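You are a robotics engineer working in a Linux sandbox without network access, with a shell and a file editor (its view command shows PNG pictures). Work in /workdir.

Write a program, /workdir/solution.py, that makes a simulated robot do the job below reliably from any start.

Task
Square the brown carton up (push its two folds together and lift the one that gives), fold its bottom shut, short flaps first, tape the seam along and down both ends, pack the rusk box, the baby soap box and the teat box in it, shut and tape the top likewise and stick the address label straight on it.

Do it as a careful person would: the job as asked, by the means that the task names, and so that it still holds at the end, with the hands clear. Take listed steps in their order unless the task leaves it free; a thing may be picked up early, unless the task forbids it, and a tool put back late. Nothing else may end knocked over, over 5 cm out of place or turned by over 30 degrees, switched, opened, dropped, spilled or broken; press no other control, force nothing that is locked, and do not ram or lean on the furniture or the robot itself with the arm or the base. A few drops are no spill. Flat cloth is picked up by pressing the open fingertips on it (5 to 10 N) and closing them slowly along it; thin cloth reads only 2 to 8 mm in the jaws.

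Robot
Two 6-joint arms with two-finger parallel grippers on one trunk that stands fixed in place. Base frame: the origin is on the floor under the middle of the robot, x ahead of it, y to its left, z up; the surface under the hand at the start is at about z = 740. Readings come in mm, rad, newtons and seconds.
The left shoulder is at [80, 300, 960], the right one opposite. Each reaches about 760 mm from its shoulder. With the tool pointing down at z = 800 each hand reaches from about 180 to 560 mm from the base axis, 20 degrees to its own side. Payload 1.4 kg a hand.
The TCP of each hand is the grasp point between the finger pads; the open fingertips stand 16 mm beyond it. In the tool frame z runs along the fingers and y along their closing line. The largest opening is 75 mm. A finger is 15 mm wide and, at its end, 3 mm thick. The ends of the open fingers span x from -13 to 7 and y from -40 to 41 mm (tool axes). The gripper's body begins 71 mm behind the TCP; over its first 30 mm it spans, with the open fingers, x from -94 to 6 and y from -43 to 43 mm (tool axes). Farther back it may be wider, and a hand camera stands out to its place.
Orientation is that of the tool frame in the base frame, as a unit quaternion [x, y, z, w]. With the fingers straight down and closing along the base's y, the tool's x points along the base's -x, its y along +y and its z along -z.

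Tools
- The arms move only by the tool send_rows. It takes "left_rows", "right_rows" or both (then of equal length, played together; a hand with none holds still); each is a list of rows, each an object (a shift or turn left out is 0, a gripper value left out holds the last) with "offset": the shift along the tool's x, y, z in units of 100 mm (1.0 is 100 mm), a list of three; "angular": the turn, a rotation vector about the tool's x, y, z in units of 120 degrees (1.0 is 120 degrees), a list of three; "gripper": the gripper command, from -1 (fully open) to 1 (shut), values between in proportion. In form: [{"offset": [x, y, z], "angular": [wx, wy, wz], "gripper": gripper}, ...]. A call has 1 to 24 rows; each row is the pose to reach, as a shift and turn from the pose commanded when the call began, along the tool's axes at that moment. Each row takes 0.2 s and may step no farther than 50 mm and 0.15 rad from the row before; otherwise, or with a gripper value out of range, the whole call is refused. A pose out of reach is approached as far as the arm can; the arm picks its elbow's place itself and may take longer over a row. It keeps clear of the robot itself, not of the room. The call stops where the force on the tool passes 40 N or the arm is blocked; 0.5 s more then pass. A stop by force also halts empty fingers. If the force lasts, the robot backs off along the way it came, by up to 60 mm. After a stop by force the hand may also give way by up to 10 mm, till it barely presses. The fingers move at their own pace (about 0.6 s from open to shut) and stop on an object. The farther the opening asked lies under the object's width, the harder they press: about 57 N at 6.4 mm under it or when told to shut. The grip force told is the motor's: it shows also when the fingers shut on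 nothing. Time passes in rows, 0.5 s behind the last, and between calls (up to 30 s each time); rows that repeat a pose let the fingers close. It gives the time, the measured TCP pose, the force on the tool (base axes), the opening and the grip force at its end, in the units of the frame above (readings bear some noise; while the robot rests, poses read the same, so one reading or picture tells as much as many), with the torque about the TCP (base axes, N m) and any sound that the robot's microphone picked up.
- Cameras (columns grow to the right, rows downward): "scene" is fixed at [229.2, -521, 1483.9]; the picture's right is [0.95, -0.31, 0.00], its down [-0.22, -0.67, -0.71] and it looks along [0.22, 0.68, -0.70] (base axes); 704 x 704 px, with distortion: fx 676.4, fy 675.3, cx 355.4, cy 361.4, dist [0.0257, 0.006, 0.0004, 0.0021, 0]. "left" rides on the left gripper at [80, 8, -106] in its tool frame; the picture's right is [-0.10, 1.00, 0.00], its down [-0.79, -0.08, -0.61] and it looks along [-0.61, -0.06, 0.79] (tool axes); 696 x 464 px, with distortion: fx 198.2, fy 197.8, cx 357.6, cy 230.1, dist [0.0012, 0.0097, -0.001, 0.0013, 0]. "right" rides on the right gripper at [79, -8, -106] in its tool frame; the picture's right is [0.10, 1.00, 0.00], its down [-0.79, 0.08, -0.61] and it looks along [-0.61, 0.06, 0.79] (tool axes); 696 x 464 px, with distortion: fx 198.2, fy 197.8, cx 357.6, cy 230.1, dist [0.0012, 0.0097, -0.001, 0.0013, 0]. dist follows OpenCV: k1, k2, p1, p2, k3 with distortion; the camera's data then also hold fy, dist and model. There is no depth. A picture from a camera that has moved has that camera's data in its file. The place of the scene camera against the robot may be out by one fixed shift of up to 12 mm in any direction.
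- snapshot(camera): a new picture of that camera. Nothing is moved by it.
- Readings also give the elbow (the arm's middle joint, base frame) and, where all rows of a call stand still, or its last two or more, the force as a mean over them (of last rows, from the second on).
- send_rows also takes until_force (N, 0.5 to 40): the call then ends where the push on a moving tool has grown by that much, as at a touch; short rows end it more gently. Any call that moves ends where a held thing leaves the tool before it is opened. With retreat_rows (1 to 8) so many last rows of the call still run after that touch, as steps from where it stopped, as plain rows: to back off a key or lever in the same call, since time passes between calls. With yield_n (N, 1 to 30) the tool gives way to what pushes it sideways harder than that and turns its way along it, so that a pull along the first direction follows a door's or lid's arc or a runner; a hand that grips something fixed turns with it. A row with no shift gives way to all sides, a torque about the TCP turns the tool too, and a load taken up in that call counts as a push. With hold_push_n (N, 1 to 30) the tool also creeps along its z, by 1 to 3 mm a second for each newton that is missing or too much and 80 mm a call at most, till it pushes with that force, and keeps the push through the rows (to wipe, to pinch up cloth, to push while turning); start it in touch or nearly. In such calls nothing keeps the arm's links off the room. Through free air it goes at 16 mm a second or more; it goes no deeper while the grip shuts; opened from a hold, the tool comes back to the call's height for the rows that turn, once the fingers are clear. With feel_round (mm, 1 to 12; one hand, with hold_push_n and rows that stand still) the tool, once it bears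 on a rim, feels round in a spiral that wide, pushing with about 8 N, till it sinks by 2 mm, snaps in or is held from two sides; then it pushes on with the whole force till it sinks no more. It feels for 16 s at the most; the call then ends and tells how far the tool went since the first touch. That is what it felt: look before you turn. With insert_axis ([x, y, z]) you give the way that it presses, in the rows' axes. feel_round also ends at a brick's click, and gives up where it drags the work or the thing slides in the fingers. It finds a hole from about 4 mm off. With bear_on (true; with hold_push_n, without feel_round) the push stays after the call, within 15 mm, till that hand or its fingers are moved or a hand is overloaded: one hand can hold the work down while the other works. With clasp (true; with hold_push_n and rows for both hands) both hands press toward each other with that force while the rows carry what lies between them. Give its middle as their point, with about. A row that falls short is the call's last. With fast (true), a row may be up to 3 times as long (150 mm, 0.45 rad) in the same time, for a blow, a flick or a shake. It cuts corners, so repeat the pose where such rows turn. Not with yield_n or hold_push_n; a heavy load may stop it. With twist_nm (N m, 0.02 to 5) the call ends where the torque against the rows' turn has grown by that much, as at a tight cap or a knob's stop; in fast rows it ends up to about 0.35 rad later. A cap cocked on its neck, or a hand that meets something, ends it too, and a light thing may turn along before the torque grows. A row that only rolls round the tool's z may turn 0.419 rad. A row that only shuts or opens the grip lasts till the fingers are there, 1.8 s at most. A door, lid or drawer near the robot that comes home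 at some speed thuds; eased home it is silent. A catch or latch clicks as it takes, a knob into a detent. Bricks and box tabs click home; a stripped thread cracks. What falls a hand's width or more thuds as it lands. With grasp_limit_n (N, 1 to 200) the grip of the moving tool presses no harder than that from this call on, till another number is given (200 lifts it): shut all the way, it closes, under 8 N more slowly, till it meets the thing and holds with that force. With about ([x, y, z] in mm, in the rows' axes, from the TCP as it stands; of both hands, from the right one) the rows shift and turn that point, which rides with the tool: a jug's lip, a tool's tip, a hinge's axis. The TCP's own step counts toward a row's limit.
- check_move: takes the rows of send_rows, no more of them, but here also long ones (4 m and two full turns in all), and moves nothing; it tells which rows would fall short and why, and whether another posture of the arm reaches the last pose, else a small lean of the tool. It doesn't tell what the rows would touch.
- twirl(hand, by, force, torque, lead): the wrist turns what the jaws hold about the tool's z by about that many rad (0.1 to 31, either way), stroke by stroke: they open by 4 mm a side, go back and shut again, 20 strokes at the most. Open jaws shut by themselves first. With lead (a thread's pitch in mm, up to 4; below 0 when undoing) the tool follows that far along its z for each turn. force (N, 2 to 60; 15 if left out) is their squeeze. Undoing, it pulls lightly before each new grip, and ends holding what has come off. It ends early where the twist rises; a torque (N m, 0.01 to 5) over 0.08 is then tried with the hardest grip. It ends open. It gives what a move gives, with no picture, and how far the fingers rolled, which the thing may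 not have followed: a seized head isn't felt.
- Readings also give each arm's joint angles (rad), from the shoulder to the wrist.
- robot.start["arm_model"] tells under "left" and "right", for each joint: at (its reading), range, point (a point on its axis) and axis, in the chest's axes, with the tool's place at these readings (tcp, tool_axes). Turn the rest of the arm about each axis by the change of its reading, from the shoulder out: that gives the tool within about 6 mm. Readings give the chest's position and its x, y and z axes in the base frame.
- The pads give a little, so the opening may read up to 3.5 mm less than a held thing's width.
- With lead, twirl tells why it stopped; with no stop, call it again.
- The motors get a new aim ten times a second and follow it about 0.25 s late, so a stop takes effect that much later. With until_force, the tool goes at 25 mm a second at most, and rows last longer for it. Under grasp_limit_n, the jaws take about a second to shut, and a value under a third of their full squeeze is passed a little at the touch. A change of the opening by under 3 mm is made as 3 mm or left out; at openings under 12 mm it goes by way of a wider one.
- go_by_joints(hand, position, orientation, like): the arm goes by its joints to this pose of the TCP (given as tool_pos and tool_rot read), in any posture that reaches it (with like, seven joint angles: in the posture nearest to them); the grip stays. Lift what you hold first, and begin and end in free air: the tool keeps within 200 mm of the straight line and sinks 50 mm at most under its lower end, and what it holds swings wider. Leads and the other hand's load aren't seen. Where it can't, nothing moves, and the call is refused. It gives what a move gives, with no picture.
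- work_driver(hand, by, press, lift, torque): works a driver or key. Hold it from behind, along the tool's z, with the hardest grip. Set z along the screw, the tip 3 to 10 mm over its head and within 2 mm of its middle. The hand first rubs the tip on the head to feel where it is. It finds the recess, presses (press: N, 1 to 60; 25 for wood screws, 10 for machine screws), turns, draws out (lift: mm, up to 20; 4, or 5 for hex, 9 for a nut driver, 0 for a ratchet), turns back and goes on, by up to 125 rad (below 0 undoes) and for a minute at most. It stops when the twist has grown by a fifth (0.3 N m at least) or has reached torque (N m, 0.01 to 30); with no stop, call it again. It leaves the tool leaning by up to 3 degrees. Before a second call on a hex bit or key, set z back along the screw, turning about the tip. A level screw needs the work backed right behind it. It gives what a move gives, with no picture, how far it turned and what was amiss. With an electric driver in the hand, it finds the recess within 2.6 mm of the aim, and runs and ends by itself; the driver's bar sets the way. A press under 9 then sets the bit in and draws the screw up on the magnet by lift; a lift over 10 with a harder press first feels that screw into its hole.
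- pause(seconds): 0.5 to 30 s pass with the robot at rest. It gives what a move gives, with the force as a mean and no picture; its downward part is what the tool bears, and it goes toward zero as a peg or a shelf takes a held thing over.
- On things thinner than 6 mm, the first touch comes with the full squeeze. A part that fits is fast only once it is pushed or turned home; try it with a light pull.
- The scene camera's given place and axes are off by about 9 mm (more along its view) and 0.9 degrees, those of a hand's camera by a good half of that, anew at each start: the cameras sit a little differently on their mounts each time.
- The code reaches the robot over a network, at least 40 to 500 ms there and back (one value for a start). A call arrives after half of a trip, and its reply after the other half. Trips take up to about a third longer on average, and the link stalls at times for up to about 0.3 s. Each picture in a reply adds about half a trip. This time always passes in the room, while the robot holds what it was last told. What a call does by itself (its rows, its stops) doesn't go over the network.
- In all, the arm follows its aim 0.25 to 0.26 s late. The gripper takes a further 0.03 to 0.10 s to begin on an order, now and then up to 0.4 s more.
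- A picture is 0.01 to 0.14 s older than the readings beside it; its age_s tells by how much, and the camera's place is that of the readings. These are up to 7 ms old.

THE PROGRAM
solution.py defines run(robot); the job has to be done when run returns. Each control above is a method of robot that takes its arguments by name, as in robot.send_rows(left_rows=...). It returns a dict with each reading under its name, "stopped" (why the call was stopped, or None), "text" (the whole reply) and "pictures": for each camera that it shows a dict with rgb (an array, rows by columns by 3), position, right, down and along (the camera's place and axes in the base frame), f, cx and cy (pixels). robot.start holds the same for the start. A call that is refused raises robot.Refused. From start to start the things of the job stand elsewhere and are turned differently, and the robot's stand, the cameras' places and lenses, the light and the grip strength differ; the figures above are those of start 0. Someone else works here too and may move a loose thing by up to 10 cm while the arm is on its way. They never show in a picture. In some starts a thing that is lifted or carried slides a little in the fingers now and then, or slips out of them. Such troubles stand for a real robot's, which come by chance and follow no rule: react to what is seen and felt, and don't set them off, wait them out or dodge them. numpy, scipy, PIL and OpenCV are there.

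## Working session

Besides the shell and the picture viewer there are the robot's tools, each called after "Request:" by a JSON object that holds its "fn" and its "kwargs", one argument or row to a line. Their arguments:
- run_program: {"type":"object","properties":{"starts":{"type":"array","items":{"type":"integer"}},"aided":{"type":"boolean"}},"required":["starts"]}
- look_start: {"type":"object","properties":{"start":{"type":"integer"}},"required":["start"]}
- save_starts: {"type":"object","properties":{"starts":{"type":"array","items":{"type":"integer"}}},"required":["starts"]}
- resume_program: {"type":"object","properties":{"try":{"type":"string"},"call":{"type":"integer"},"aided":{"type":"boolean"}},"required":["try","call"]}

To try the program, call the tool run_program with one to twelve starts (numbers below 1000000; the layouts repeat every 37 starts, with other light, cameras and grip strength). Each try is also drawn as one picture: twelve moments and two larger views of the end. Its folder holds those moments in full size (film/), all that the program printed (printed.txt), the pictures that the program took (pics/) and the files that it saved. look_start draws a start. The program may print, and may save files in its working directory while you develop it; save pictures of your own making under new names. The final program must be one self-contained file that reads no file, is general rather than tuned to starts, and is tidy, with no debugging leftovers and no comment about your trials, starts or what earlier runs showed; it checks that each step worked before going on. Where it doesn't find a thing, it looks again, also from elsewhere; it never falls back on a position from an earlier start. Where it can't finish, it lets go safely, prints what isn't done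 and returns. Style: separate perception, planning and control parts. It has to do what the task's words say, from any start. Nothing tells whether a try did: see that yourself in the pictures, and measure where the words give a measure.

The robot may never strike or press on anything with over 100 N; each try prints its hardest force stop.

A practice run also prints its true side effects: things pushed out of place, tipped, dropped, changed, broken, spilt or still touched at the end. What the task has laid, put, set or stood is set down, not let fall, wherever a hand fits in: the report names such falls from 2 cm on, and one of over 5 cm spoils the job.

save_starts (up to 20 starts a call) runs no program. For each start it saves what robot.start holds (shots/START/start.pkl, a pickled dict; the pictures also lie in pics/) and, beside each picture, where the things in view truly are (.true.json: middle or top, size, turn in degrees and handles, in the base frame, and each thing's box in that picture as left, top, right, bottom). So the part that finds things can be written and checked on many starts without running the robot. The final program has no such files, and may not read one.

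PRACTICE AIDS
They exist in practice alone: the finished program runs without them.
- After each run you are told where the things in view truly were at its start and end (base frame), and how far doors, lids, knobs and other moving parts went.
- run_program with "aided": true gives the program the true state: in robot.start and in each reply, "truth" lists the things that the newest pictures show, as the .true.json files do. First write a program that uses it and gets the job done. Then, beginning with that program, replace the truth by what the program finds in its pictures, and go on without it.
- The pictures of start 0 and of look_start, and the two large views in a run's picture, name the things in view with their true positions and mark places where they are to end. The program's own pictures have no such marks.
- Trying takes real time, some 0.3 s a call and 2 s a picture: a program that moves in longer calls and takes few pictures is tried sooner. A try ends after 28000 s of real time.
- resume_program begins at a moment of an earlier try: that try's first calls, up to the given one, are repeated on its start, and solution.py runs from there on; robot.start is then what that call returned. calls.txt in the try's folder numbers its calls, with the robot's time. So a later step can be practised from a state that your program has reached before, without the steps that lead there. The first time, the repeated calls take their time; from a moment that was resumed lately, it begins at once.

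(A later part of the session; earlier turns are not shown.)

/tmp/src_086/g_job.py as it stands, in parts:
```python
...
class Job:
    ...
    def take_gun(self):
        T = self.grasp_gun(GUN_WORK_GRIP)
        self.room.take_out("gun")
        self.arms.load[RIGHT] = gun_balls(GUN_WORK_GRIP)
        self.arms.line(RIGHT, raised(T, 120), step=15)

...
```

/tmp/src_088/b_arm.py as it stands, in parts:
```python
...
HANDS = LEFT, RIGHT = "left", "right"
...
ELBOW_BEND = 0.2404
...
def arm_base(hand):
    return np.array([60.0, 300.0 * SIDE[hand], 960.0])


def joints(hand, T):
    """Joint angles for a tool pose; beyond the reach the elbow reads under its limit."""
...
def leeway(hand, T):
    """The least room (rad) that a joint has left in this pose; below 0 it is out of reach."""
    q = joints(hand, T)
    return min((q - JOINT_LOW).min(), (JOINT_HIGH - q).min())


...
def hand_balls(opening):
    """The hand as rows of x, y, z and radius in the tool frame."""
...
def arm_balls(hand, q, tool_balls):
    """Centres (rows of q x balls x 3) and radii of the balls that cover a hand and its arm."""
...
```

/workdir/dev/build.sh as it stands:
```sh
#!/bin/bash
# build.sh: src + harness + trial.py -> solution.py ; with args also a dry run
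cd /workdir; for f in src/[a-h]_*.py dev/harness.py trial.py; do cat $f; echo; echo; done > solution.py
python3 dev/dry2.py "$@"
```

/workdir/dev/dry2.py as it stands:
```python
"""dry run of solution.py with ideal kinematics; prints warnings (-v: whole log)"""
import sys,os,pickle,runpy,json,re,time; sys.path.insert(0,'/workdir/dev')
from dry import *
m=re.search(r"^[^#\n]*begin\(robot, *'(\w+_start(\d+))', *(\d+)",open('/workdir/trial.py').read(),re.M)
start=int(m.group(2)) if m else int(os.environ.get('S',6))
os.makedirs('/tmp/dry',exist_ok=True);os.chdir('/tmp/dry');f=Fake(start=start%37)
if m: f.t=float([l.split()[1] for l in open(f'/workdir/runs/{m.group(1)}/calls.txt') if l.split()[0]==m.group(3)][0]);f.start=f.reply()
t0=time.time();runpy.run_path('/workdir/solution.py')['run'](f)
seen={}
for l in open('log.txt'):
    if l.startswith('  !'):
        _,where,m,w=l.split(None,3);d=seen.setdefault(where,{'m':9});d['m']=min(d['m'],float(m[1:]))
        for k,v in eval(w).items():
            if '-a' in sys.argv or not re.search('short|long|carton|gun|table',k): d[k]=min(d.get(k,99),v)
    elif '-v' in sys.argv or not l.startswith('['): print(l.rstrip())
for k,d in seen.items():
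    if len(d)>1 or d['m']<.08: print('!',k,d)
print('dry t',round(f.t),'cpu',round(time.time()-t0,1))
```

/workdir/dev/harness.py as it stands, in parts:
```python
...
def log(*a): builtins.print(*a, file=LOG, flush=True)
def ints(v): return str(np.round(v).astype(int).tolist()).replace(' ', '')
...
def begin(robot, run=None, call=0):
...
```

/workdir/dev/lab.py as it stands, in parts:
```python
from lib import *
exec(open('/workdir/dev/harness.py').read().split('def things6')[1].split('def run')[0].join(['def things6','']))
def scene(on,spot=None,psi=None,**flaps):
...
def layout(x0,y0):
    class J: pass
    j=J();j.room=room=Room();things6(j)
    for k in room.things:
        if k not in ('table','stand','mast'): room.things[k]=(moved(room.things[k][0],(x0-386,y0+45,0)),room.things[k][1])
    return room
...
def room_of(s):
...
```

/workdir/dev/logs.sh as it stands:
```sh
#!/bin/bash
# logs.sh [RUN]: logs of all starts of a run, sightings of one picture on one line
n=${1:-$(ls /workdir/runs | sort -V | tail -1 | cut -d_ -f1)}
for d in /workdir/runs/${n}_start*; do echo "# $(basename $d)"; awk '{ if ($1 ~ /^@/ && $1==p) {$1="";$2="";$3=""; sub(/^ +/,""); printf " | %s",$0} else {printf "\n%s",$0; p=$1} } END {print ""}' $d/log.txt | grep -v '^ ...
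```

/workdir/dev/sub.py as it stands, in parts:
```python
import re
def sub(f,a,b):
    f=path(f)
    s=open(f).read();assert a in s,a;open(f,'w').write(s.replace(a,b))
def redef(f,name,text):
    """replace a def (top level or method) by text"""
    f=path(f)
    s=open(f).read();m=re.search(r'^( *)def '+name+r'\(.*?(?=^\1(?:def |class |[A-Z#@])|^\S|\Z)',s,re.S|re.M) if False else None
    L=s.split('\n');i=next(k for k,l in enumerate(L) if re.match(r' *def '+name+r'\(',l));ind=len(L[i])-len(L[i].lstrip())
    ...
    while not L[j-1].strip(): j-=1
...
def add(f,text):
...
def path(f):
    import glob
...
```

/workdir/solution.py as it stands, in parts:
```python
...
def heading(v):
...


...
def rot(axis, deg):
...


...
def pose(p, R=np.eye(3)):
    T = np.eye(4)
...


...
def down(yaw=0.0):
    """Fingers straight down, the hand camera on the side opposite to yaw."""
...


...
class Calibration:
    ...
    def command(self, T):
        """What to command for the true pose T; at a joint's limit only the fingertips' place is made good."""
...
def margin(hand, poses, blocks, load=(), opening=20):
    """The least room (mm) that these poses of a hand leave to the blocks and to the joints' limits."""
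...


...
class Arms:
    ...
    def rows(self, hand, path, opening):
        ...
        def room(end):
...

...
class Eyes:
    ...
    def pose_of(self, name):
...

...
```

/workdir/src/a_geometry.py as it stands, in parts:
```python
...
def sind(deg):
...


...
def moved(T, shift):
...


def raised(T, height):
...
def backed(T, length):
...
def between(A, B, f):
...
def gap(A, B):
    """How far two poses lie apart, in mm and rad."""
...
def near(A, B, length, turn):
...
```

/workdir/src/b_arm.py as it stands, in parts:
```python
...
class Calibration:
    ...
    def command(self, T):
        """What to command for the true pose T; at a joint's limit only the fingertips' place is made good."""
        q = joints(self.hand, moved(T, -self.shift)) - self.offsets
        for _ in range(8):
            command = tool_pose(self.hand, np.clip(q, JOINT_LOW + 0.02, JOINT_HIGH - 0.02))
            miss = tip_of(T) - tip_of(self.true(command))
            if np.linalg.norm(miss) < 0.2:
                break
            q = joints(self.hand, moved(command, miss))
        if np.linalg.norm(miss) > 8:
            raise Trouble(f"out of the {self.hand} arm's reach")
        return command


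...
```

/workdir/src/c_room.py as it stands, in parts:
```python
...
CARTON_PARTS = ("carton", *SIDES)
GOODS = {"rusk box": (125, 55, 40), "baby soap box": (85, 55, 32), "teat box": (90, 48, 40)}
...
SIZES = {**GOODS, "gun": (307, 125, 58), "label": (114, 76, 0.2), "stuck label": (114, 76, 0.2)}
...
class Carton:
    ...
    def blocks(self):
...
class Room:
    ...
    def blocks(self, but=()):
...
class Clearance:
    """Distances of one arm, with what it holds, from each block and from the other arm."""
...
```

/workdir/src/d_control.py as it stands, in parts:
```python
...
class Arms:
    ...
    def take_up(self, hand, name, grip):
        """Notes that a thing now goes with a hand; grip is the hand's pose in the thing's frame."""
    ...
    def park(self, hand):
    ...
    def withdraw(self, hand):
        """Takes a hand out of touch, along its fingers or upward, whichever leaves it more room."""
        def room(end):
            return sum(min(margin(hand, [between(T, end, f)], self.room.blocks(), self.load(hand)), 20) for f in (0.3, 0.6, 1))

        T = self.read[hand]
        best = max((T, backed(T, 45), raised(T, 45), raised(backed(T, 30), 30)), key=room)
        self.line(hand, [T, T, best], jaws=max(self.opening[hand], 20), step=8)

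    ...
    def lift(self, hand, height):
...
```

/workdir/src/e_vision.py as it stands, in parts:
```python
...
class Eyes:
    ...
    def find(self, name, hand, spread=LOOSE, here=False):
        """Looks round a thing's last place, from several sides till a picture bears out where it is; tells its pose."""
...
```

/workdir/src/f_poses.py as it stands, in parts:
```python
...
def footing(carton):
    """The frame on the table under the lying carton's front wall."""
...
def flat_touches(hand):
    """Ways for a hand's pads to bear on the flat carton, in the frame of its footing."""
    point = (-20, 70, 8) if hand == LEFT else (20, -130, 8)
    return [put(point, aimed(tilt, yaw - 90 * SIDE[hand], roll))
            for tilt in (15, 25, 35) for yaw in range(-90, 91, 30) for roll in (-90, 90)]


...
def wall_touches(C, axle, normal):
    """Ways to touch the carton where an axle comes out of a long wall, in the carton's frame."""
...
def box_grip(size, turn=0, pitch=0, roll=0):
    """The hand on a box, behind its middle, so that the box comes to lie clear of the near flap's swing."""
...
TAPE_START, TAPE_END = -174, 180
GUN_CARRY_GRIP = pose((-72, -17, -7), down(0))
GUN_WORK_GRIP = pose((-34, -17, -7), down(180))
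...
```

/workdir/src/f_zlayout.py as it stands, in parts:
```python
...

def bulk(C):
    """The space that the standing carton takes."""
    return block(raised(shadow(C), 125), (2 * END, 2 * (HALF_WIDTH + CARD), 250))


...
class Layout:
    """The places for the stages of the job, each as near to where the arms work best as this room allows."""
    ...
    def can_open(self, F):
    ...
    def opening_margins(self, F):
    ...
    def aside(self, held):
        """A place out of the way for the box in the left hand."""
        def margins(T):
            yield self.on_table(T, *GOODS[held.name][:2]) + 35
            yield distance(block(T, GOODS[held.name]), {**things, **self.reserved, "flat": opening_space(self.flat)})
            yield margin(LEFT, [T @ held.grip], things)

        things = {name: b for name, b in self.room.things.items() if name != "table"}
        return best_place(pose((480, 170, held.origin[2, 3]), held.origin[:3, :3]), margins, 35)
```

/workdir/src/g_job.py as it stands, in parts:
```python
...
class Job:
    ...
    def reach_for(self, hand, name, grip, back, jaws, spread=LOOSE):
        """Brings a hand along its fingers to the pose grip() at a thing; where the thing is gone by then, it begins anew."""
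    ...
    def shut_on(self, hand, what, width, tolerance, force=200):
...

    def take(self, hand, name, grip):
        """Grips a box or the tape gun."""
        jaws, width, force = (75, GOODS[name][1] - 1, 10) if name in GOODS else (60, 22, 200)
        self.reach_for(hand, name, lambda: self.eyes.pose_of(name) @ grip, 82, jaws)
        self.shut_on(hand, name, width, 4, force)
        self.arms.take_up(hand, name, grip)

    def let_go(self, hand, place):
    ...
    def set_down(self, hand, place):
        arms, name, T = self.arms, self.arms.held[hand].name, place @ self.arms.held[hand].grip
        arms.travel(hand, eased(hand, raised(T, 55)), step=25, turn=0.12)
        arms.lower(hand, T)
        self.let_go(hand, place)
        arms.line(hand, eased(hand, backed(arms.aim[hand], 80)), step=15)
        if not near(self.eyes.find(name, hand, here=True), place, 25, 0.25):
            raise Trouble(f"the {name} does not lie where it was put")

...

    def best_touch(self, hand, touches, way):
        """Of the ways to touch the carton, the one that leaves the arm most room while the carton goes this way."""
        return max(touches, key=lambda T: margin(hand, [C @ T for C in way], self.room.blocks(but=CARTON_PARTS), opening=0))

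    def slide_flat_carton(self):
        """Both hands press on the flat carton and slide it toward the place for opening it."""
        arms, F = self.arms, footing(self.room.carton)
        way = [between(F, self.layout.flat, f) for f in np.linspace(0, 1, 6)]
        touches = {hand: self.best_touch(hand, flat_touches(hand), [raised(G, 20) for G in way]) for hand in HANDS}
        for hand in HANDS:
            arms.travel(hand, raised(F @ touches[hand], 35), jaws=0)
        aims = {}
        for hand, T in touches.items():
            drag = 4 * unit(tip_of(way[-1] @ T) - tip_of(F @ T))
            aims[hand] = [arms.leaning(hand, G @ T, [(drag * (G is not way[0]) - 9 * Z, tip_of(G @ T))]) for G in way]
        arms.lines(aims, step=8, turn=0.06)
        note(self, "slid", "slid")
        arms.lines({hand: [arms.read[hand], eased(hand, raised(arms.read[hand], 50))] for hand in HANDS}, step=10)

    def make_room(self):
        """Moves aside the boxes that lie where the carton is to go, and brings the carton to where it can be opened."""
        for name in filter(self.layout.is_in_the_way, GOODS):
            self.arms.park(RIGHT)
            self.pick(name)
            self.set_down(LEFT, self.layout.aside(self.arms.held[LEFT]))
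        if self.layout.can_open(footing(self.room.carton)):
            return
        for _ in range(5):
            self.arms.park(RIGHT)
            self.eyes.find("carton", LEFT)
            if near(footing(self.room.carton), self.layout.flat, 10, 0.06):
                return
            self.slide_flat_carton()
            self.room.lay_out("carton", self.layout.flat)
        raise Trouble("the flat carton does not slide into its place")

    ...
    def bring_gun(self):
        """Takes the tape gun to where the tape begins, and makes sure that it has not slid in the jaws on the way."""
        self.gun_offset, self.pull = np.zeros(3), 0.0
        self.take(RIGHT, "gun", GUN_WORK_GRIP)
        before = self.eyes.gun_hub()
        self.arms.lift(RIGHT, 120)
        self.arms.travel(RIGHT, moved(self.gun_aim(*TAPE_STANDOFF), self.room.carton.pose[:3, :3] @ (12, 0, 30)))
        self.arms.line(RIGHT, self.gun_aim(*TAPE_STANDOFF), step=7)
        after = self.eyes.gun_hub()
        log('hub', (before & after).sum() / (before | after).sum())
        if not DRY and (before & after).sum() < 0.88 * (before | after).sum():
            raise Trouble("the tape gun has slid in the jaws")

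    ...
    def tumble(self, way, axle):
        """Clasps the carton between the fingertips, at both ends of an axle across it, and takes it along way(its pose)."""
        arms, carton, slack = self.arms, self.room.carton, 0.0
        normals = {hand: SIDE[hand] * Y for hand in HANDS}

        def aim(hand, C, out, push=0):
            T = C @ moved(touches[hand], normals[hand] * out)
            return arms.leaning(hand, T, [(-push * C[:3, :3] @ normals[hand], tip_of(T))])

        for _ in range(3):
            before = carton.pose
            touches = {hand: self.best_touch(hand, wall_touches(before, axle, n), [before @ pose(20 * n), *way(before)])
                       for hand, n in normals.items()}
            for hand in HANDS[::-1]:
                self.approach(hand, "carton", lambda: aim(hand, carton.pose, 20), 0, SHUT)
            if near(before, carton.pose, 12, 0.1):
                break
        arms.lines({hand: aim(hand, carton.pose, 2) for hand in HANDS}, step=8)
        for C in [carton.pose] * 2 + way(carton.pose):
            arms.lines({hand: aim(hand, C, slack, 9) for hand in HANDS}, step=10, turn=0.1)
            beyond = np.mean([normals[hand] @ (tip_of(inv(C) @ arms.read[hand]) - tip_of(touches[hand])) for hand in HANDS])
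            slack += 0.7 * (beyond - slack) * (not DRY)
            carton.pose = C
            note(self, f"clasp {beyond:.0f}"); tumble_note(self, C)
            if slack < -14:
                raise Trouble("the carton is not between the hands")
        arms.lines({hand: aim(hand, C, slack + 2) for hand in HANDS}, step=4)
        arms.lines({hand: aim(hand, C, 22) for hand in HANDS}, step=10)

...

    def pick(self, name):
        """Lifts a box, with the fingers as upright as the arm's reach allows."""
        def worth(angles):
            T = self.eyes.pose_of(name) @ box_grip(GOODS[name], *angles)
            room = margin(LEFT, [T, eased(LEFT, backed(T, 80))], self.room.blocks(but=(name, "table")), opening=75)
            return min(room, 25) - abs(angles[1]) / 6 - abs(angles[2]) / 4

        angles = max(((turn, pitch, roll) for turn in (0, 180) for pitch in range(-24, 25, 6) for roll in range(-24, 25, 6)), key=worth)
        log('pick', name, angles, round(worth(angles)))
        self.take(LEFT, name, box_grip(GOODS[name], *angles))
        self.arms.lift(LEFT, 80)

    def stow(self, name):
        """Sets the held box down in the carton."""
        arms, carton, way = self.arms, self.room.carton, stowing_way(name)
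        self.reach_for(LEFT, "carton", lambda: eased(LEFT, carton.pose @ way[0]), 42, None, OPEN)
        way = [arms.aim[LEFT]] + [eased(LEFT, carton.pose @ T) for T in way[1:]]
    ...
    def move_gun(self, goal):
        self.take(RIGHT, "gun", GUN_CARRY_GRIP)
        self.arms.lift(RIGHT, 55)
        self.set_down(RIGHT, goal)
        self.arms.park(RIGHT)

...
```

```bash
cd /workdir && dev/logs.sh 088 '^(FAIL|TROUBLE|pick|place marg|hub)' | grep -v Trying | cut -c1-200; echo; grep -A30 '== find' runs/088_start1/log.txt | cut -c1-150
```

```text
# 088_start1
pick rusk box (0, 0, 0) 25
place marg [480,200] 233 [53,44,59]
pick baby soap box (0, 0, -12) 22
TROUBLE @64 the jaws did not get the baby soap box make_room:1647 pick:1928 take:1538 shut_on:1532
pick baby soap box (0, 0, -12) 22
TROUBLE @82 the baby soap box is not to be seen make_room:1647 pick:1928 take:1537 reach_for:1520 approach:1511 find:1071
pick baby soap box (0, 0, -12) 22
TROUBLE @101 the baby soap box is not to be seen make_room:1647 pick:1928 take:1537 reach_for:1520 approach:1511 find:1071
pick baby soap box (0, 0, -12) 22
TROUBLE @120 the baby soap box is not to be seen make_room:1647 pick:1928 take:1537 reach_for:1520 approach:1511 find:1071
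FAIL gave up make room
# 088_start15
pick rusk box (0, 0, 0) 25
place marg [465,200] 223 [49,41,51]
pick baby soap box (0, 0, -12) 22
place marg [615,245] 235 [120,41,37]
TROUBLE @85 right hand out of reach, approached as far as the arm can: row 11 (row 11: the arm would meet the other arm; short by 16.0 mm and 0.105 rad make_room:1656 slide_flat_carton:1634 travel:646
TROUBLE @138 right hand out of reach, approached as far as the arm can: row 4 (row 4: the arm would meet the robot's body; short by 4.0 mm and 0.0 rad <lambda>:2029 move_gun:2014 take:1537 reach_for:1
TROUBLE @147 right hand out of reach, approached as far as the arm can: row 5 (row 5: the arm would meet the robot's body; short by 13.0 mm and 0.0 rad <lambda>:2029 move_gun:2014 take:1537 reach_for:
TROUBLE @156 right hand out of reach, approached as far as the arm can: row 4 (row 4: the arm would meet the robot's body; short by 7.0 mm and 0.0 rad <lambda>:2029 move_gun:2014 take:1537 reach_for:1
TROUBLE @165 right hand out of reach, approached as far as the arm can: row 4 (row 4: the arm would meet the robot's body; short by 4.0 mm and 0.0 rad <lambda>:2029 move_gun:2014 take:1537 reach_for:1
FAIL gave up fetch the tape gun
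# 088_start20
hub 0.9854261195502071
pick rusk box (180, 0, 0) 25
pick baby soap box (0, 0, 12) 22
pick teat box (0, 0, 0) 25
hub 0.5112341092324412
TROUBLE @411 the tape gun has slid in the jaws tape_end:1971 bring_gun:1852
hub 0.9872576177285318
# 088_start3
hub 0.9887158340531053
pick rusk box (180, 0, 0) 25
pick baby soap box (180, 0, 12) 21
TROUBLE @298 the jaws did not get the baby soap box pack:1943 pick:1928 take:1538 shut_on:1532
pick baby soap box (180, 0, 12) 21
TROUBLE @312 out of the left arm's reach pack:1943 pick:1928 take:1537 reach_for:1520 approach:1510 travel:635
pick baby soap box (0, -18, 0) 22
pick teat box (0, 0, 0) 25
hub 0.9892127799736495
# 088_start33
pick rusk box (180, 0, 0) 25
place marg [540,155] 234 [25,36,22]
pick baby soap box (180, 0, 18) 20
TROUBLE @67 out of the left arm's reach make_room:1647 pick:1928 take:1537 reach_for:1522 line:615 lines:612 play:577 command:274
pick baby soap box (180, 0, 18) 20
TROUBLE @75 out of the left arm's reach make_room:1647 pick:1928 take:1537 reach_for:1522 line:615 lines:612 play:577 command:274
pick baby soap box (180, 0, 18) 20
TROUBLE @83 out of the left arm's reach make_room:1647 pick:1928 take:1537 reach_for:1522 line:615 lines:612 play:577 command:274
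pick baby soap box (180, 0, 18) 20
TROUBLE @90 out of the left arm's reach make_room:1647 pick:1928 take:1537 reach_for:1522 line:615 lines:612 play:577 command:274
FAIL gave up make room
# 088_start5
hub 0.9895309785755646
pick rusk box (0, 0, 0) 25
pick baby soap box (0, 0, 12) 21
TROUBLE @295 the jaws did not get the baby soap box pack:1943 pick:1928 take:1538 shut_on:1532
pick baby soap box (0, 0, 12) 21
TROUBLE @310 the jaws did not get the baby soap box pack:1943 pick:1928 take:1538 shut_on:1532
pick baby soap box (0, 0, 0) 25
pick teat box (0, 0, 0) 25
hub 0.985356799120033

== find the things: call 40 t 112
pick rusk box (0, 0, 0) 25
@43 take l rusk [51,50] [-3,0,0]-0 
@46 glance take l rusk [51,52,29] [1,0] [-3,0,0]-0
place marg [480,200] 233 [53,44,59]
lowered 0 1.1
@58 set_down l rusk [47,46] [-3,-2,0]-0 
pick baby soap box (0, 0, -12) 22
@60 take l baby [46,46,22,22] [-3,-1,0]-0 
@63 glance take l baby [44,44,18] [-1,-1] [-3,-1,0]-0
TROUBLE @64 the jaws did not get the baby soap box make_room:1647 pick:1928 take:1538 shut_on:1532
pick baby soap box (0, 0, -12) 22
@70 take l baby [5] NO 
@72 take l baby [5] NO 
@75 take l baby [9] NO 
@77 take l baby [6] NO 
@80 take l baby [9] NO 
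@82 take l baby [8] NO 
TROUBLE @82 the baby soap box is not to be seen make_room:1647 pick:1928 take:1537 reach_for:1520 approach:1511 find:1071
pick baby soap box (0, 0, -12) 22
@89 take l baby [5] NO 
@91 take l baby [7] NO 
@94 take l baby [10] NO 
@96 take l baby [6] NO 
@99 take l baby [6] NO 
@101 take l baby [8] NO 
TROUBLE @101 the baby soap box is not to be seen make_room:1647 pick:1928 take:1537 reach_for:1520 approach:1511 find:1071
pick baby soap box (0, 0, -12) 22
@108 take l baby [6] NO 
@110 take l baby [7] NO 
@113 take l baby [11] NO 
```

```bash
cd /workdir && grep -A70 '== find' runs/088_start15/log.txt | cut -c1-150 | grep -v -E '^(lowered|pick)'; ls runs/088_start15 runs/088_start1 | tr '\n' ' '
```

```text
== find the things: call 38 t 97
@41 take l rusk [51,51] [-4,1,0]0 
@43 glance take l rusk [53,53,30] [1,0] [-4,1,0]0
place marg [465,200] 223 [49,41,51]
@55 set_down l rusk [42,42] [-4,0,0]-0 
@57 take l baby [43,42,11,28] [-3,0,0]0 
@60 glance take l baby [40,39,18] [-1,-1] [-3,0,0]0
place marg [615,245] 235 [120,41,37]
@72 set_down l baby [45,45] [-4,1,0]0 
@74 make_room l cart [23,7,22,8,14,2] [-4,1,0]~1 [88,0,0,0,0]
[176] slid Le[2,-15,6]F[0,3,-5] Re[-29,-16,17]F[3,2,-10] lw=2 [350,-60,742] y-94 t0
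@83 make_room l cart [25,25,15,15,24,9] [-1,0,0]~2 [88,0,0,0,0]
TROUBLE @85 right hand out of reach, approached as far as the arm can: row 11 (row 11: the arm would meet the other arm; short by 16.0 mm and 0.105 ra
regain right False [-0.1 -0.1 -0.3  0.   0.2 -0. ]
== make room: call 91 t 203
@94 square_up r cart [35,34,15,17,28,11] [-3,1,0]~1 [88,0,0,0,0]
table 735.2013483629194
[217] 0 L[-1,0,1]F[0,0] Re[-1,-14,84]F[-1,3] w2 t0 [3,1,7] -93.0
table 735.4758035003662
[230] 2 L[-1,3,2]F[-8,-12] Re[-11,43,23]F[1,0] w2 t0 [4,2,9] -93.0
[236] 2 L[-1,4,4]F[-9,-12] Re[-4,14,7]F[13,-2] w2 t0 [6,8,11] -94.0
[238] 20 L[-1,-3,4]F[-9,-12] Re[-3,6,1]F[12,4] w18 t0 [6,1,11] -94.0
[240] 36 L[-1,-3,4]F[-9,-12] Re[-3,4,2]F[11,-1] w34 t0 [6,1,11] -94.0
[243] 70 L[-1,-3,4]F[-9,-12] Re[-2,-4,2]F[12,-15] w67 t0 [6,0,12] -93.0
[245] 86  Re[-1,10,5]F[1,-17] w90 t1 [6,-1,12] -94.0
[250] 100  Re[-1,9,5]F[-2,-12] w103 t0 [6,-1,11] -94.0
[254] 138  Re[-7,-14,0]F[9,-21] w135 t0 [4,1,11] -94.0
[258] 90  Re[2,-2,-4]F[-1,2] w85 t0 [6,11,11] -94.0
[260] 90  Re[-1,-26,47]F[-2,5] w80 t0 [6,11,11] -94.0
@122 square_up l cart [28,27,14,16,24,17] [-3,3,-5]~2 [10,0,0,0,0]
== square the carton up: call 122 t 264
@125 stand_on_top l cart [36,26,14,9,9] [-2,3,-4]~3 [11,0,0,0,-1]
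@128 glance stand_on_top l cart [41,39,10] [0,0] [-3,3,-4]~3
[290] down Le[-1,3,-1]F[0,-1,0] lw=80 d[-1,3,2] -1.0deg t89
[293] stood lw=80 d[0,4,0] -1.0deg t90
== stand it on its top: call 134 t 293
@136 take r gun [50,50] [-2,-2,0]-0 
TROUBLE @138 right hand out of reach, approached as far as the arm can: row 4 (row 4: the arm would meet the robot's body; short by 4.0 mm and 0.0 rad
regain right False [-0.   0.3 -1.2 -0.1 -0.1 -0.2]
@146 take r gun [53,52] [-2,-2,0]-0 
TROUBLE @147 right hand out of reach, approached as far as the arm can: row 5 (row 5: the arm would meet the robot's body; short by 13.0 mm and 0.0 ra
regain right False [-0.5 -0.9  0.  -0.2  0.1 -0.2]
@155 take r gun [52,51] [-1,-2,0]0 
TROUBLE @156 right hand out of reach, approached as far as the arm can: row 4 (row 4: the arm would meet the robot's body; short by 7.0 mm and 0.0 rad
regain right False [ 0.3 -1.  -0.6 -0.1  0.1  0. ]
@164 take r gun [52,52] [-2,-2,0]-0 
TROUBLE @165 right hand out of reach, approached as far as the arm can: row 4 (row 4: the arm would meet the robot's body; short by 4.0 mm and 0.0 rad
regain right False [ 0.5 -0.9 -0.3 -0.2 -0.1  0.1]
FAIL gave up fetch the tape gun
runs/088_start1: calls.txt film film.png log.txt pics printed.txt solution.py st state_40.pkl trouble101.pkl trouble101.png trouble120.pkl trouble120.png trouble64.pkl trouble64.png trouble82.pkl trouble82.png v who.txt  runs/088_start15: calls.txt film film.png log.txt pics printed.txt slid.pkl slid.png solution.py st state_122.pkl state_134.pkl state_38.pkl state_91.pkl trouble138.pkl trouble138.png trouble147.pkl trouble147.png trouble156.pkl trouble156.png trouble165.pkl trouble165.png trouble85.pkl trouble85.png v who.txt 
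```

```bash
cd /workdir && sed -n 134,139p runs/088_start15/who.txt | cut -c1-200; cat > trial.py <<'E'
def trial(robot):
    job = begin(robot, '088_start15', 137); a = job.arms; G = job.eyes.pose_of('gun')
    log(G[:3, 3], heading(G[:3, 0]), a.calibration[RIGHT].errors)
    def ok(T):
        try: r = a.robot.check_move(right_rows=a.rows(RIGHT, [a.calibration[RIGHT].command(T)], None))
        except Trouble: return 'X'
        m = re.search(r'short by ([\d.]+) mm', r['text'])
        if not hasattr(ok, 'said') or m and ok.said < 2: ok.said = 1 + bool(m); log(r['text'][:600], [k for k in r if k != 'text'][:30])
        return m[1] + r['text'].split('meet')[-1][4:9] if m else 'ok'
    for turn in (0, 180):
      for x in (-50, -72, -95, -120):
        log(turn, x, [(p, ok(G @ pose((x, -17, -7), rot(Y, p) @ down(turn))), round(margin(RIGHT, [G @ pose((x, -17, -7), rot(Y, p) @ down(turn))], {'s': job.room.things['stand']}, opening=60))) for p in (-10, 0, 10, 20, 30, 40)])
E
for f in src/[a-h]_*.py dev/harness.py trial.py; do cat $f; echo; echo; done > solution.py
```

```text
134 293 send_rows stand_on_top:1693 attempt:1573 
135 297 send_rows approach:1510 reach_for:1520 
136 297 snapshot approach:1511 reach_for:1520 
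137 299 send_rows approach:1512 reach_for:1520 
138 300 send_rows reach_for:1522 take:1537 
139 300 snapshot attempt:1577 trial:2242 
```

Request:
{"fn": "resume_program", "kwargs": {
  "try": "088_start15",
  "call": 137
}}

```text
start 15: the program ran to its end; ended at 302 s after 48 calls; force stops 0; side effects: none; picture: runs/089_start15/film.png
truly, at the start (base frame, mm): brown carton middle [312.0, -163.0, 742.0], turned -135.0 degrees; rusk box middle [395.0, 68.0, 760.0], turned -137.0 degrees; brown carton inside top [280.0, -132.0, 818.0], turned -135.0 degrees; baby soap box middle [467.0, -15.0, 756.0], turned -135.0 degrees; teat box middle [565.0, 126.0, 760.0], turned 120.0 degrees; address label middle [573.0, -92.0, 815.0], turned -135.0 degrees; brown carton left top flap middle [397.0, -199.0, 748.0], turned to 0.0 degrees (shut 90.0, open 0.0); brown carton front top flap middle [375.0, -226.0, 742.0], turned to 0.0 degrees (shut 90.0, open 0.0); brown carton left wall middle [337.0, -139.0, 748.0], turned to 2.0 degrees (shut 90.0, open 0.0); brown carton back top flap middle [269.0, -332.0, 751.0], turned to 0.0 degrees (shut 90.0, open 0.0); brown carton back wall middle [206.0, -269.0, 751.0], turned to 178.0 degrees (shut 90.0, open 0.0); brown carton left bottom flap middle [277.0, -79.0, 748.0], turned to 0.0 degrees (shut 90.0, open 0.0); brown carton front bottom flap middle [249.0, -101.0, 742.0], turned to 0.0 degrees (shut 90.0, open 0.0); brown carton back bottom flap middle [143.0, -207.0, 751.0], turned to 0.0 degrees (shut 90.0, open 0.0); carton leaflet middle [532.0, -455.0, 873.0], turned -136.0 degrees; label feeder middle [591.0, -110.0, 777.0], turned -135.0 degrees
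truly, at the end (base frame, mm): brown carton middle [322.0, -18.0, 866.0], turned -43.0 degrees; rusk box middle [467.0, 201.0, 760.0], turned -137.0 degrees; brown carton inside top [374.0, 38.0, 911.0], turned -43.0 degrees; baby soap box middle [615.0, 245.0, 756.0], turned -126.0 degrees; teat box middle [565.0, 126.0, 760.0], turned 120.0 degrees; address label middle [573.0, -92.0, 815.0], turned -135.0 degrees; brown carton back bottom flap middle [444.0, 74.0, 955.0], turned to 0.2 degrees (shut 90.0, open 0.0); blue tape gun middle [39.0, -509.0, 769.0], turned -27.0 degrees; brown carton left bottom flap middle [301.0, 105.0, 951.0], turned to 0.0 degrees (shut 90.0, open 0.0); brown carton back wall middle [444.0, 75.0, 866.0], turned to 100.5 degrees (shut 90.0, open 0.0); brown carton front bottom flap middle [322.0, -18.0, 955.0], turned to 0.1 degrees (shut 90.0, open 0.0); brown carton right bottom flap middle [465.0, -48.0, 951.0], turned to -0.0 degrees (shut 90.0, open 0.0); brown carton left wall middle [301.0, 105.0, 866.0], turned to 79.5 degrees (shut 90.0, open 0.0); brown carton right wall middle [465.0, -48.0, 866.0], turned to 79.5 degrees (shut 90.0, open 0.0); brown carton back top flap middle [444.0, 74.0, 778.0], turned to 0.0 degrees (shut 90.0, open 0.0); brown carton left top flap middle [301.0, 105.0, 782.0], turned to 0.0 degrees (shut 90.0, open 0.0)
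truly, parts that move: brown carton left top flap turns from 90 (shut) to 0 (open) degrees: 0 at the start, 0 to 0 on the way, 0 at the end; brown carton front top flap turns from 90 (shut) to 0 (open) degrees: 0 at the start, 0 to 0.8 on the way, 0.8 at the end; brown carton left wall turns from 90 (shut) to 0 (open) degrees: 2 at the start, 2 to 135 on the way, 79.5 at the end; brown carton back top flap turns from 90 (shut) to 0 (open) degrees: 0 at the start, 0 to 0 on the way, 0 at the end; brown carton back wall turns from 90 (shut) to 0 (open) degrees: 178 at the start, 45 to 178 on the way, 100.5 at the end; brown carton left bottom flap turns from 90 (shut) to 0 (open) degrees: 0 at the start, 0 to 0 on the way, 0 at the end; brown carton front bottom flap turns from 90 (shut) to 0 (open) degrees: 0 at the start, 0 to 0.1 on the way, 0.1 at the end; brown carton back bottom flap turns from 90 (shut) to 0 (open) degrees: 0 at the start, -1.4 to 0.2 on the way, 0.2 at the end
```

```bash
cd /workdir && cat runs/089*/log.txt
```

```text
[  37.  -511.2  769. ] -27.06607587941118 [-0.2  0.1 -0.5 -1.3 -1.2  0.1 -0.7  0.8 -3.6  3.7 -0.6  9.4 -0.7 -0.1 -0.1]
every row is in reach ['stopped', 'every row is in reach', 'pictures']
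0 -50 [(-10, 'ok', 15), (0, 'ok', 17), (10, 'ok', 24), (20, 'ok', 28), (30, 'ok', 32), (40, 'ok', 36)]
right hand would fall short: row 1 (row 1: the arm would meet the robot's body; short by 46.0 mm and 0.105 rad; no clear posture reaches the last pose from here; it does with the tool turned by [0.244, 0.087, 0.035] rad about the base axes) ['stopped', 'right hand would fall short', 'pictures']
0 -72 [(-10, '46.0 robo', 5), (0, '39.0 robo', 9), (10, 'ok', 14), (20, 'ok', 18), (30, 'ok', 22), (40, 'ok', 26)]
0 -95 [(-10, '57.0 robo', -5), (0, '54.0 robo', -1), (10, '49.0 robo', 3), (20, '42.0 robo', 8), (30, 'ok', 12), (40, 'ok', 16)]
0 -120 [(-10, '68.0 robo', -10), (0, '67.0 robo', -13), (10, '65.0 robo', -8), (20, '61.0 robo', -4), (30, '57.0 robo', 0), (40, '51.0 robo', 4)]
180 -50 [(-10, '13.0 robo', -10), (0, '12.0 robo', -13), (10, '11.0 robo', -10), (20, '9.0 robo', -2), (30, '27.0 robo', 4), (40, '44.0 robo', -6)]
180 -72 [(-10, '24.0 robo', -14), (0, '26.0 robo', -10), (10, '26.0 robo', -9), (20, '26.0 robo', -12), (30, '39.0 robo', -6), (40, '43.0 robo', 1)]
180 -95 [(-10, '30.0 robo', -12), (0, '31.0 robo', -8), (10, '32.0 robo', -12), (20, '33.0 robo', -11), (30, '41.0 robo', -11), (40, '45.0 robo', -6)]
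180 -120 [(-10, '34.0 robo', -11), (0, '37.0 robo', -10), (10, '40.0 robo', -15), (20, '41.0 robo', -10), (30, '44.0 robo', -11), (40, '49.0 robo', -11)]
```

```bash
cd /workdir && echo 'def trial(robot): stages(begin(robot))' > trial.py && python3 - <<'E'
import sys; sys.path.insert(0,'/workdir/dev')
from sub import *
sub('d','''jaws=max(self.opening[hand], 20), step=8)''','''jaws=max(self.opening[hand] + 12, 20), step=8)''')
redef('b','eased','''def tipped_outward(hand, T):
    """The pose with the fingers tipped ever farther away from the shoulder."""
    across = np.cross(T[:3, 3] - arm_base(hand), Z)
    return (pose(T[:3, 3], rot(across, deg) @ T[:3, :3]) for deg in range(0, 45, 2))


def eased(hand, T):
    """The pose, tipped outward as far as the arm's reach asks."""
    return next((E for E in tipped_outward(hand, T) if leeway(hand, E) > 0.15), T)
''')
sub('b','''        q = joints(self.hand, moved(T, -self.shift)) - self.offsets
        for _ in range(8):''','''        for T in tipped_outward(self.hand, T):
            q = joints(self.hand, moved(T, -self.shift)) - self.offsets
            if q[2] > ELBOW_BEND + 0.15:
                break
        for _ in range(8):''')
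sub('f','''GUN_CARRY_GRIP = pose((-72, -17, -7), down(0))''','''GUN_CARRY_GRIP = pose((-57, -17, 2), down(0))''')
sub('f','''for yaw in range(-90, 91, 30) for roll in (-90, 90)]''','''for yaw in range(-60, 61, 20) for roll in (-90, 90)]''')
sub('g','''    def take(self, hand, name, grip):
        """Grips a box or the tape gun."""
        jaws, width, force = (75, GOODS[name][1] - 1, 10) if name in GOODS else (60, 22, 200)
        self.reach_for(hand, name, lambda: self.eyes.pose_of(name) @ grip, 82, jaws)
        self.shut_on(hand, name, width, 4, force)
        self.arms.take_up(hand, name, grip)
''','''    def take_gun(self, grip):
        self.reach_for(RIGHT, "gun", lambda: self.eyes.pose_of("gun") @ grip, 82, 60)
        self.shut_on(RIGHT, "tape gun", 22, 4)
        self.arms.take_up(RIGHT, "gun", grip)
''')
sub('g','''self.take(RIGHT, "gun", GUN_WORK_GRIP)''','''self.take_gun(GUN_WORK_GRIP)''')
sub('g','''self.take(RIGHT, "gun", GUN_CARRY_GRIP)''','''self.take_gun(GUN_CARRY_GRIP)''')
sub('g','''        arms, name, T = self.arms, self.arms.held[hand].name, place @ self.arms.held[hand].grip
''','''        arms, name, T = self.arms, self.arms.held[hand].name, eased(hand, place @ self.arms.held[hand].grip)
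''')
redef('g','pick','''    def pick(self, name):
        """Lifts a box, with the fingers as upright as the arm's reach allows; between rolled jaws it rights itself."""
        def worth(angles):
            T = self.eyes.pose_of(name) @ box_grip(size, *angles)
            room = margin(LEFT, [T, eased(LEFT, backed(T, 80))], self.room.blocks(but=(name, "table")), opening=75)
            return min(room, 8) + min(room, 25) / 8 - abs(angles[1]) / 8 - abs(angles[2]) / 3

        size = GOODS[name]
        turn, pitch, roll = max(product((0, 180), range(-24, 25, 6), range(-24, 25, 4)), key=worth)
        log('pick', name, turn, pitch, roll, round(worth((turn, pitch, roll))))
        self.reach_for(LEFT, name, lambda: self.eyes.pose_of(name) @ box_grip(size, turn, pitch, roll), 82, 75)
        self.shut_on(LEFT, name, size[1] - 1, 4 + size[2] * abs(sind(roll)), force=10)
        self.arms.take_up(LEFT, name, box_grip(size, turn, pitch))
        self.arms.lift(LEFT, 80)
        log('width', self.arms.held[LEFT].width, self.arms.opening[LEFT])
''')
sub('g','''        if self.layout.can_open(footing(self.room.carton)):
            return
        for _ in range(5):
            self.arms.park(RIGHT)
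            self.eyes.find("carton", LEFT)
            if near(footing(self.room.carton), self.layout.flat, 10, 0.06):
                return
''','''        if self.layout.can_open(footing(self.room.carton)):
            return
        for _ in range(5):
            self.arms.park(RIGHT)
            self.eyes.find("carton", LEFT)
            log('open', ints(list(self.layout.opening_margins(footing(self.room.carton)))))
            if self.layout.can_open(footing(self.room.carton)) and min(self.layout.opening_margins(footing(self.room.carton))) > 0:
                return
''')
E
head -20 src/a_geometry.py; grep -n "width" src/g_job.py src/d_control.py | grep -v HALF_W | cut -c1-170
cat > /tmp/q5.py <<'E'
import sys; sys.path.insert(0,'/workdir/dev')
from lab import *
import lib
lib.layout_note=lambda *a:0
for s in (1,33):
  r=room_of(s);L=Layout(r)
  for F in (footing(r.carton),moved(L.flat,(-20,-30,0))):
    way=[between(F,L.flat,f) for f in np.linspace(0,1,6)];B=r.blocks(but=CARTON_PARTS)
    t={h:max(enumerate(flat_touches(h)),key=lambda T:margin(h,[raised(C,20)@T[1] for C in way],B,opening=0)) for h in HANDS}
    d=[Clearance(RIGHT,hand_balls(0),B,arm_balls(LEFT,joints(LEFT,G@t[LEFT][1]),hand_balls(0)))(joints(RIGHT,G@t[RIGHT][1]))[0,-1] for G in way]
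    print(s,[(i//14,i%14//2,i%2,round(margin(h,[raised(C,20)@T for C in way],B,opening=0))) for h,(i,T) in t.items()],np.round(d),np.round(list(L.opening_margins(F))))
E
python3 /tmp/q5.py
```

```text
"""Sets up, packs, tapes and labels a carton with two arms.

The parts, in order: geometry, arm model, room model and path planning,
control, perception, the steps of the job.  Lengths are in mm, forces in N
and angles in degrees, but joint angles in rad.  Poses are 4 x 4 matrices.
"""
import copy
import re
from contextlib import suppress
from functools import partial
from types import SimpleNamespace

import cv2
import numpy as np
from scipy.ndimage import maximum_filter
from scipy.spatial.distance import cdist
from scipy.spatial.transform import Rotation


class Trouble(Exception):
src/g_job.py:32:    def shut_on(self, hand, what, width, tolerance, force=200):
src/g_job.py:34:        if not DRY and abs(self.arms.opening[hand] - width) > tolerance:
src/g_job.py:45:        self.arms.grip(hand, max(held.width + 8, 50))
src/g_job.py:60:            if hand in arms.held and arms.opening[hand] < arms.held[hand].width - 6:
src/g_job.py:435:        log('width', self.arms.held[LEFT].width, self.arms.opening[LEFT])
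src/d_control.py:25:                self.angles[hand], self.opening[hand] = reply[hand + "_joint angles"], reply[hand + "_width"]
src/d_control.py:95:        self.held[hand] = SimpleNamespace(name=name, grip=grip, origin=self.room.things.pop(name)[0], width=self.opening[hand])
1 [(0, 3, 0, -11), (0, 4, 1, 12)] [111. 111. 111. 111. 111. 111.] [154. -40. -39.  17.]
1 [(0, 0, 0, -11), (0, 0, 0, 29)] [5. 5. 5. 5. 5. 5.] [39. 25. 16. 29.]
33 [(0, 6, 1, -11), (0, 0, 0, 29)] [21. 21. 21. 21. 21. 21.] [ 154.  -40.  -22. -104.]
33 [(2, 6, 0, -9), (0, 0, 0, 29)] [91. 91. 91. 91. 91. 91.] [25. 45. 46. 40.]
```

```bash
cd /workdir && python3 - <<'E'
import sys; sys.path.insert(0,'/workdir/dev')
from sub import *
sub('a','from functools import partial\n','from functools import partial\nfrom itertools import product\n')
sub('d','''        self.held[hand] = SimpleNamespace(name=name, grip=grip, origin=self.room.things.pop(name)[0], width=self.opening[hand])''',
'''        width = min(self.opening[hand], SIZES[name][1])
        self.held[hand] = SimpleNamespace(name=name, grip=grip, origin=self.room.things.pop(name)[0], width=width)''')
sub('f','''            for tilt in (15, 25, 35) for yaw in range(-60, 61, 20) for roll in (-90, 90)]''','''            for yaw in (0, -20, 20, -40, 40) for tilt in (15, 25, 35) for roll in (-90, 90)]''')
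redef('g','best_touch','''    def best_touch(self, hand, touches, way, enough=np.inf):
        """Of the ways to touch the carton, the first that leaves the arm enough room, or most, while the carton goes this way."""
        blocks = self.room.blocks(but=CARTON_PARTS)
        return max(touches, key=lambda T: min(margin(hand, [C @ T for C in way], blocks, opening=0), enough))
''')
sub('g','''[raised(G, 20) for G in way]) for hand in HANDS}''','''[raised(G, 20) for G in way], 12) for hand in HANDS}''')
E
for s in 1 33 5; do echo "#### $s"; S=$s dev/build.sh 2>&1 | grep -v -E '^(lowered|hub|table|==|width|place [^m]|! (let_go|shut_on|take_l|roll_|stick|tape_seam))' | cut -c1-220; done
```

```text
#### 1
pick rusk box 0 0 0 11
place marg [465,200] 58 [31,27,28]
pick baby soap box 0 0 0 10
place marg [585,245] 70 [82,30,28]
open [154,-40,-39,17]
open [32,19,22,31]
pick rusk box 0 0 0 11
pick baby soap box 0 0 0 11
pick teat box 0 6 0 8
! set_down:1558 {'m': 0.2, 'l:rusk box': -3, 'l:baby soap box': -3}
! slide_flat_carton:1647 {'m': 0.2, 'r:stand': -15}
! carry:1719 {'m': 0.03}
! set_down:1555 {'m': 0.36, 'r:other arm': -14}
! stow:1950 {'m': 0.33, 'l:rusk box': 2}
! stow:1953 {'m': 0.17, 'l:rusk box': -3, 'l:baby soap box': -3, 'l:teat box': -2}
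dry t 992 cpu 32.2
#### 33
Trying to make room: out of the left arm's reach
Trying to make room: out of the left arm's reach
Trying to make room: out of the left arm's reach
Trying to make room: out of the left arm's reach
pick rusk box 180 0 0 11
place marg [540,140] 39 [34,31,37]
pick baby soap box 0 0 20 4
place marg [570,95] 37 [88,-3,-2]
TROUBLE @58 out of the left arm's reach make_room:1656 set_down:1555 travel:644
pick baby soap box 0 0 20 4
place marg [570,95] 37 [88,-3,-2]
TROUBLE @76 out of the left arm's reach make_room:1656 set_down:1555 travel:644
pick baby soap box 0 0 20 4
place marg [570,95] 37 [88,-3,-2]
TROUBLE @94 out of the left arm's reach make_room:1656 set_down:1555 travel:644
pick baby soap box 0 0 20 4
place marg [570,95] 37 [88,-3,-2]
TROUBLE @112 out of the left arm's reach make_room:1656 set_down:1555 travel:644
FAIL gave up make room
! set_down:1558 {'m': 0.22, 'l:rusk box': -3, 'l:baby soap box': -5}
! reach_for:1531 {'m': 0.26, 'l:baby soap box': 6}
dry t 213 cpu 16.2
#### 5
FAIL KeyError('brown carton') attempt:1580 survey:2033 survey:1132 dry_discover:2222
dry t 27 cpu 1.1
```

```bash
cd /workdir && python3 - <<'E'
import sys; sys.path.insert(0,'/workdir/dev')
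from sub import *
redef('g','best_touch','')
sub('fz','''def bulk(C):''','''def best_touch(hand, touches, way, blocks, enough=np.inf):
    """Of the ways to touch the carton, the first that leaves the arm enough room, or most, while the carton goes this way."""
    return max(touches, key=lambda T: min(margin(hand, [C @ T for C in way], blocks, opening=0), enough))


def bulk(C):''')
sub('g','''self.best_touch(hand, flat_touches(hand), [raised(G, 20) for G in way], 12)''','''best_touch(hand, flat_touches(hand), way, self.room.blocks(but=(*CARTON_PARTS, "table")), 20)
                  ''')
sub('g','''touches = {hand: self.best_touch(hand, wall_touches(before, axle, n), [before @ pose(20 * n), *way(before)])
                       for hand, n in normals.items()}''','''touches = {hand: best_touch(hand, wall_touches(before, axle, n), [before @ pose(20 * n), *way(before)],
                                        self.room.blocks(but=CARTON_PARTS)) for hand, n in normals.items()}''')
sub('fz','''            yield margin(LEFT, [T @ held.grip], things)
''','''            hand = eased(LEFT, T @ held.grip)
            yield margin(LEFT, [hand, eased(LEFT, raised(hand, 55))], things) + 15
            yield 40 - np.degrees(gap(hand, T @ held.grip)[1])
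''')
E
grep -n -B2 -A4 "def slide_flat" src/g_job.py;for s in 1 33; do echo "#### $s"; S=$s dev/build.sh 2>&1 | grep -v -E '^(lowered|hub|table|==|width|place [^m]|! (let_go|shut_on|take_l|roll_|stick|tape_seam))' | cut -c1-220; done
```

```text
125-
126-
127:    def slide_flat_carton(self):
128-        """Both hands press on the flat carton and slide it toward the place for opening it."""
129-        arms, F = self.arms, footing(self.room.carton)
130-        way = [between(F, self.layout.flat, f) for f in np.linspace(0, 1, 6)]
131-        touches = {hand: best_touch(hand, flat_touches(hand), way, self.room.blocks(but=(*CARTON_PARTS, "table")), 20)
#### 1
pick rusk box 0 0 0 11
place marg [495,215] 58 [42,42,35,40]
pick baby soap box 0 0 0 10
place marg [615,245] 65 [106,34,34,36]
open [154,-40,-39,17]
open [32,19,22,31]
pick rusk box 180 0 0 11
pick baby soap box 0 0 4 9
pick teat box 0 6 0 8
! set_down:1565 {'m': 0.15, 'l:rusk box': -2, 'l:baby soap box': -3}
! slide_flat_carton:1647 {'m': 0.21, 'r:stand': 0}
! slide_flat_carton:1652 {'m': 0.15, 'r:stand': -13}
! carry:1724 {'m': 0.03}
! set_down:1562 {'m': 0.36, 'r:other arm': -14}
! tumble:1916 {'m': 0.3, 'l:rusk box': 2}
! stow:1955 {'m': 0.33, 'l:rusk box': 2}
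! stow:1958 {'m': 0.17, 'l:rusk box': -3, 'l:baby soap box': -3, 'l:teat box': -2}
dry t 976 cpu 34.5
#### 33
pick rusk box 180 0 0 11
place marg [555,155] 44 [39,46,39,40]
pick baby soap box 0 0 20 4
place marg [630,140] 57 [96,3,25,26]
open [154,-40,-22,-104]
open [18,35,66,45]
pick rusk box 180 0 -8 6
pick baby soap box 0 0 12 6
pick teat box 180 -12 -20 0
! set_down:1563 {'m': 0.2, 'l:teat box': -2}
! set_down:1565 {'m': 0.23, 'l:rusk box': -3, 'l:baby soap box': -4}
! reach_for:1538 {'m': 0.14, 'l:baby soap box': 6, 'l:rusk box': 8}
! pick:1946 {'m': 0.21, 'l:baby soap box': 0, 'l:teat box': 1}
! carry:1724 {'m': -0.01}
! stow:1955 {'m': 0.22, 'l:rusk box': -3}
! stow:1958 {'m': 0.17, 'l:rusk box': -3, 'l:baby soap box': -3, 'l:teat box': -2}
! set_down:1562 {'m': 0.31, 'r:other arm': 8}
dry t 985 cpu 27.6
```

```bash
cd /workdir && python3 - <<'E'
import sys,re; sys.path.insert(0,'/workdir/dev')
from sub import *
sub('f','(20, -130, 8)','(75, -120, 8)')
sub('fz','pose((480, 170, held','pose((600, 260, held')
s=open(path('g')).read().replace('\n\n\n    def slide_flat','\n\n    def slide_flat');open(path('g'),'w').write(s)
E
for s in 1 33; do echo "#### $s"; S=$s dev/build.sh 2>&1 | grep -v -E '^(lowered|hub|table|==|width|open|place [^m]|! (let_go|shut_on|take_l|roll_|stick|tape_seam|stow|carry))' | cut -c1-220; done
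```

```text
#### 1
pick rusk box 0 0 0 11
place marg [615,275] 68 [75,40,39,36]
pick baby soap box 0 0 0 10
place marg [480,200] 55 [48,40,36,40]
pick rusk box 0 18 0 9
pick baby soap box 180 0 0 11
pick teat box 0 6 0 8
! set_down:1565 {'m': 0.17, 'l:rusk box': -3, 'l:baby soap box': -3}
! set_down:1562 {'m': 0.36, 'r:other arm': -14}
dry t 989 cpu 34.2
#### 33
pick rusk box 180 0 0 11
place marg [570,170] 44 [39,44,45,36]
pick baby soap box 0 0 20 4
place marg [675,170] 57 [106,20,31,18]
pick rusk box 180 -6 0 10
pick baby soap box 0 6 20 3
pick teat box 180 -12 -20 0
! set_down:1565 {'m': 0.17, 'l:rusk box': -3, 'l:baby soap box': -5}
! reach_for:1538 {'m': 0.14, 'l:baby soap box': 5}
! set_down:1562 {'m': 0.31, 'r:other arm': 8}
dry t 986 cpu 31.7
```

```bash
cd /workdir && python3 - <<'E'
import sys,re; sys.path.insert(0,'/workdir/dev')
from sub import *
sub('fz','yield 40 - np.degrees(gap(hand, T @ held.grip)[1])','yield 40 - abs(hand[2, :2]) @ (30, 120)')
E
for s in 1 33; do echo "#### $s"; S=$s dev/build.sh 2>&1 | grep -v -E '^(lowered|hub|table|==|width|open|place [^m]|! (let_go|shut_on|take_l|roll_|stick|tape_seam|stow|carry))' | cut -c1-220; done
```

```text
#### 1
pick rusk box 0 0 0 11
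place marg [600,260] 68 [75,34,42,36]
pick baby soap box 0 0 0 10
place marg [465,200] 55 [38,40,37,40]
pick rusk box 0 6 0 10
pick baby soap box 180 0 0 11
pick teat box 0 6 0 8
! set_down:1565 {'m': 0.18, 'l:rusk box': -3, 'l:baby soap box': -3}
! set_down:1562 {'m': 0.36, 'r:other arm': -14}
! tumble:1915 {'m': 0.3, 'l:baby soap box': 8}
dry t 983 cpu 36.1
#### 33
pick rusk box 180 0 0 11
place marg [570,170] 49 [36,46,35,36]
pick baby soap box 0 0 20 4
place marg [645,155] 57 [96,8,27,6]
pick rusk box 180 -6 -4 5
pick baby soap box 0 0 16 5
pick teat box 180 -12 -20 0
! set_down:1563 {'m': 0.17, 'l:teat box': 4}
! set_down:1565 {'m': 0.19, 'l:rusk box': -3, 'l:baby soap box': -4}
! reach_for:1538 {'m': 0.14, 'l:baby soap box': 6}
! pick:1945 {'m': 0.19, 'l:baby soap box': 6, 'l:teat box': 7}
! set_down:1562 {'m': 0.31, 'r:other arm': 8}
dry t 986 cpu 37.7
```

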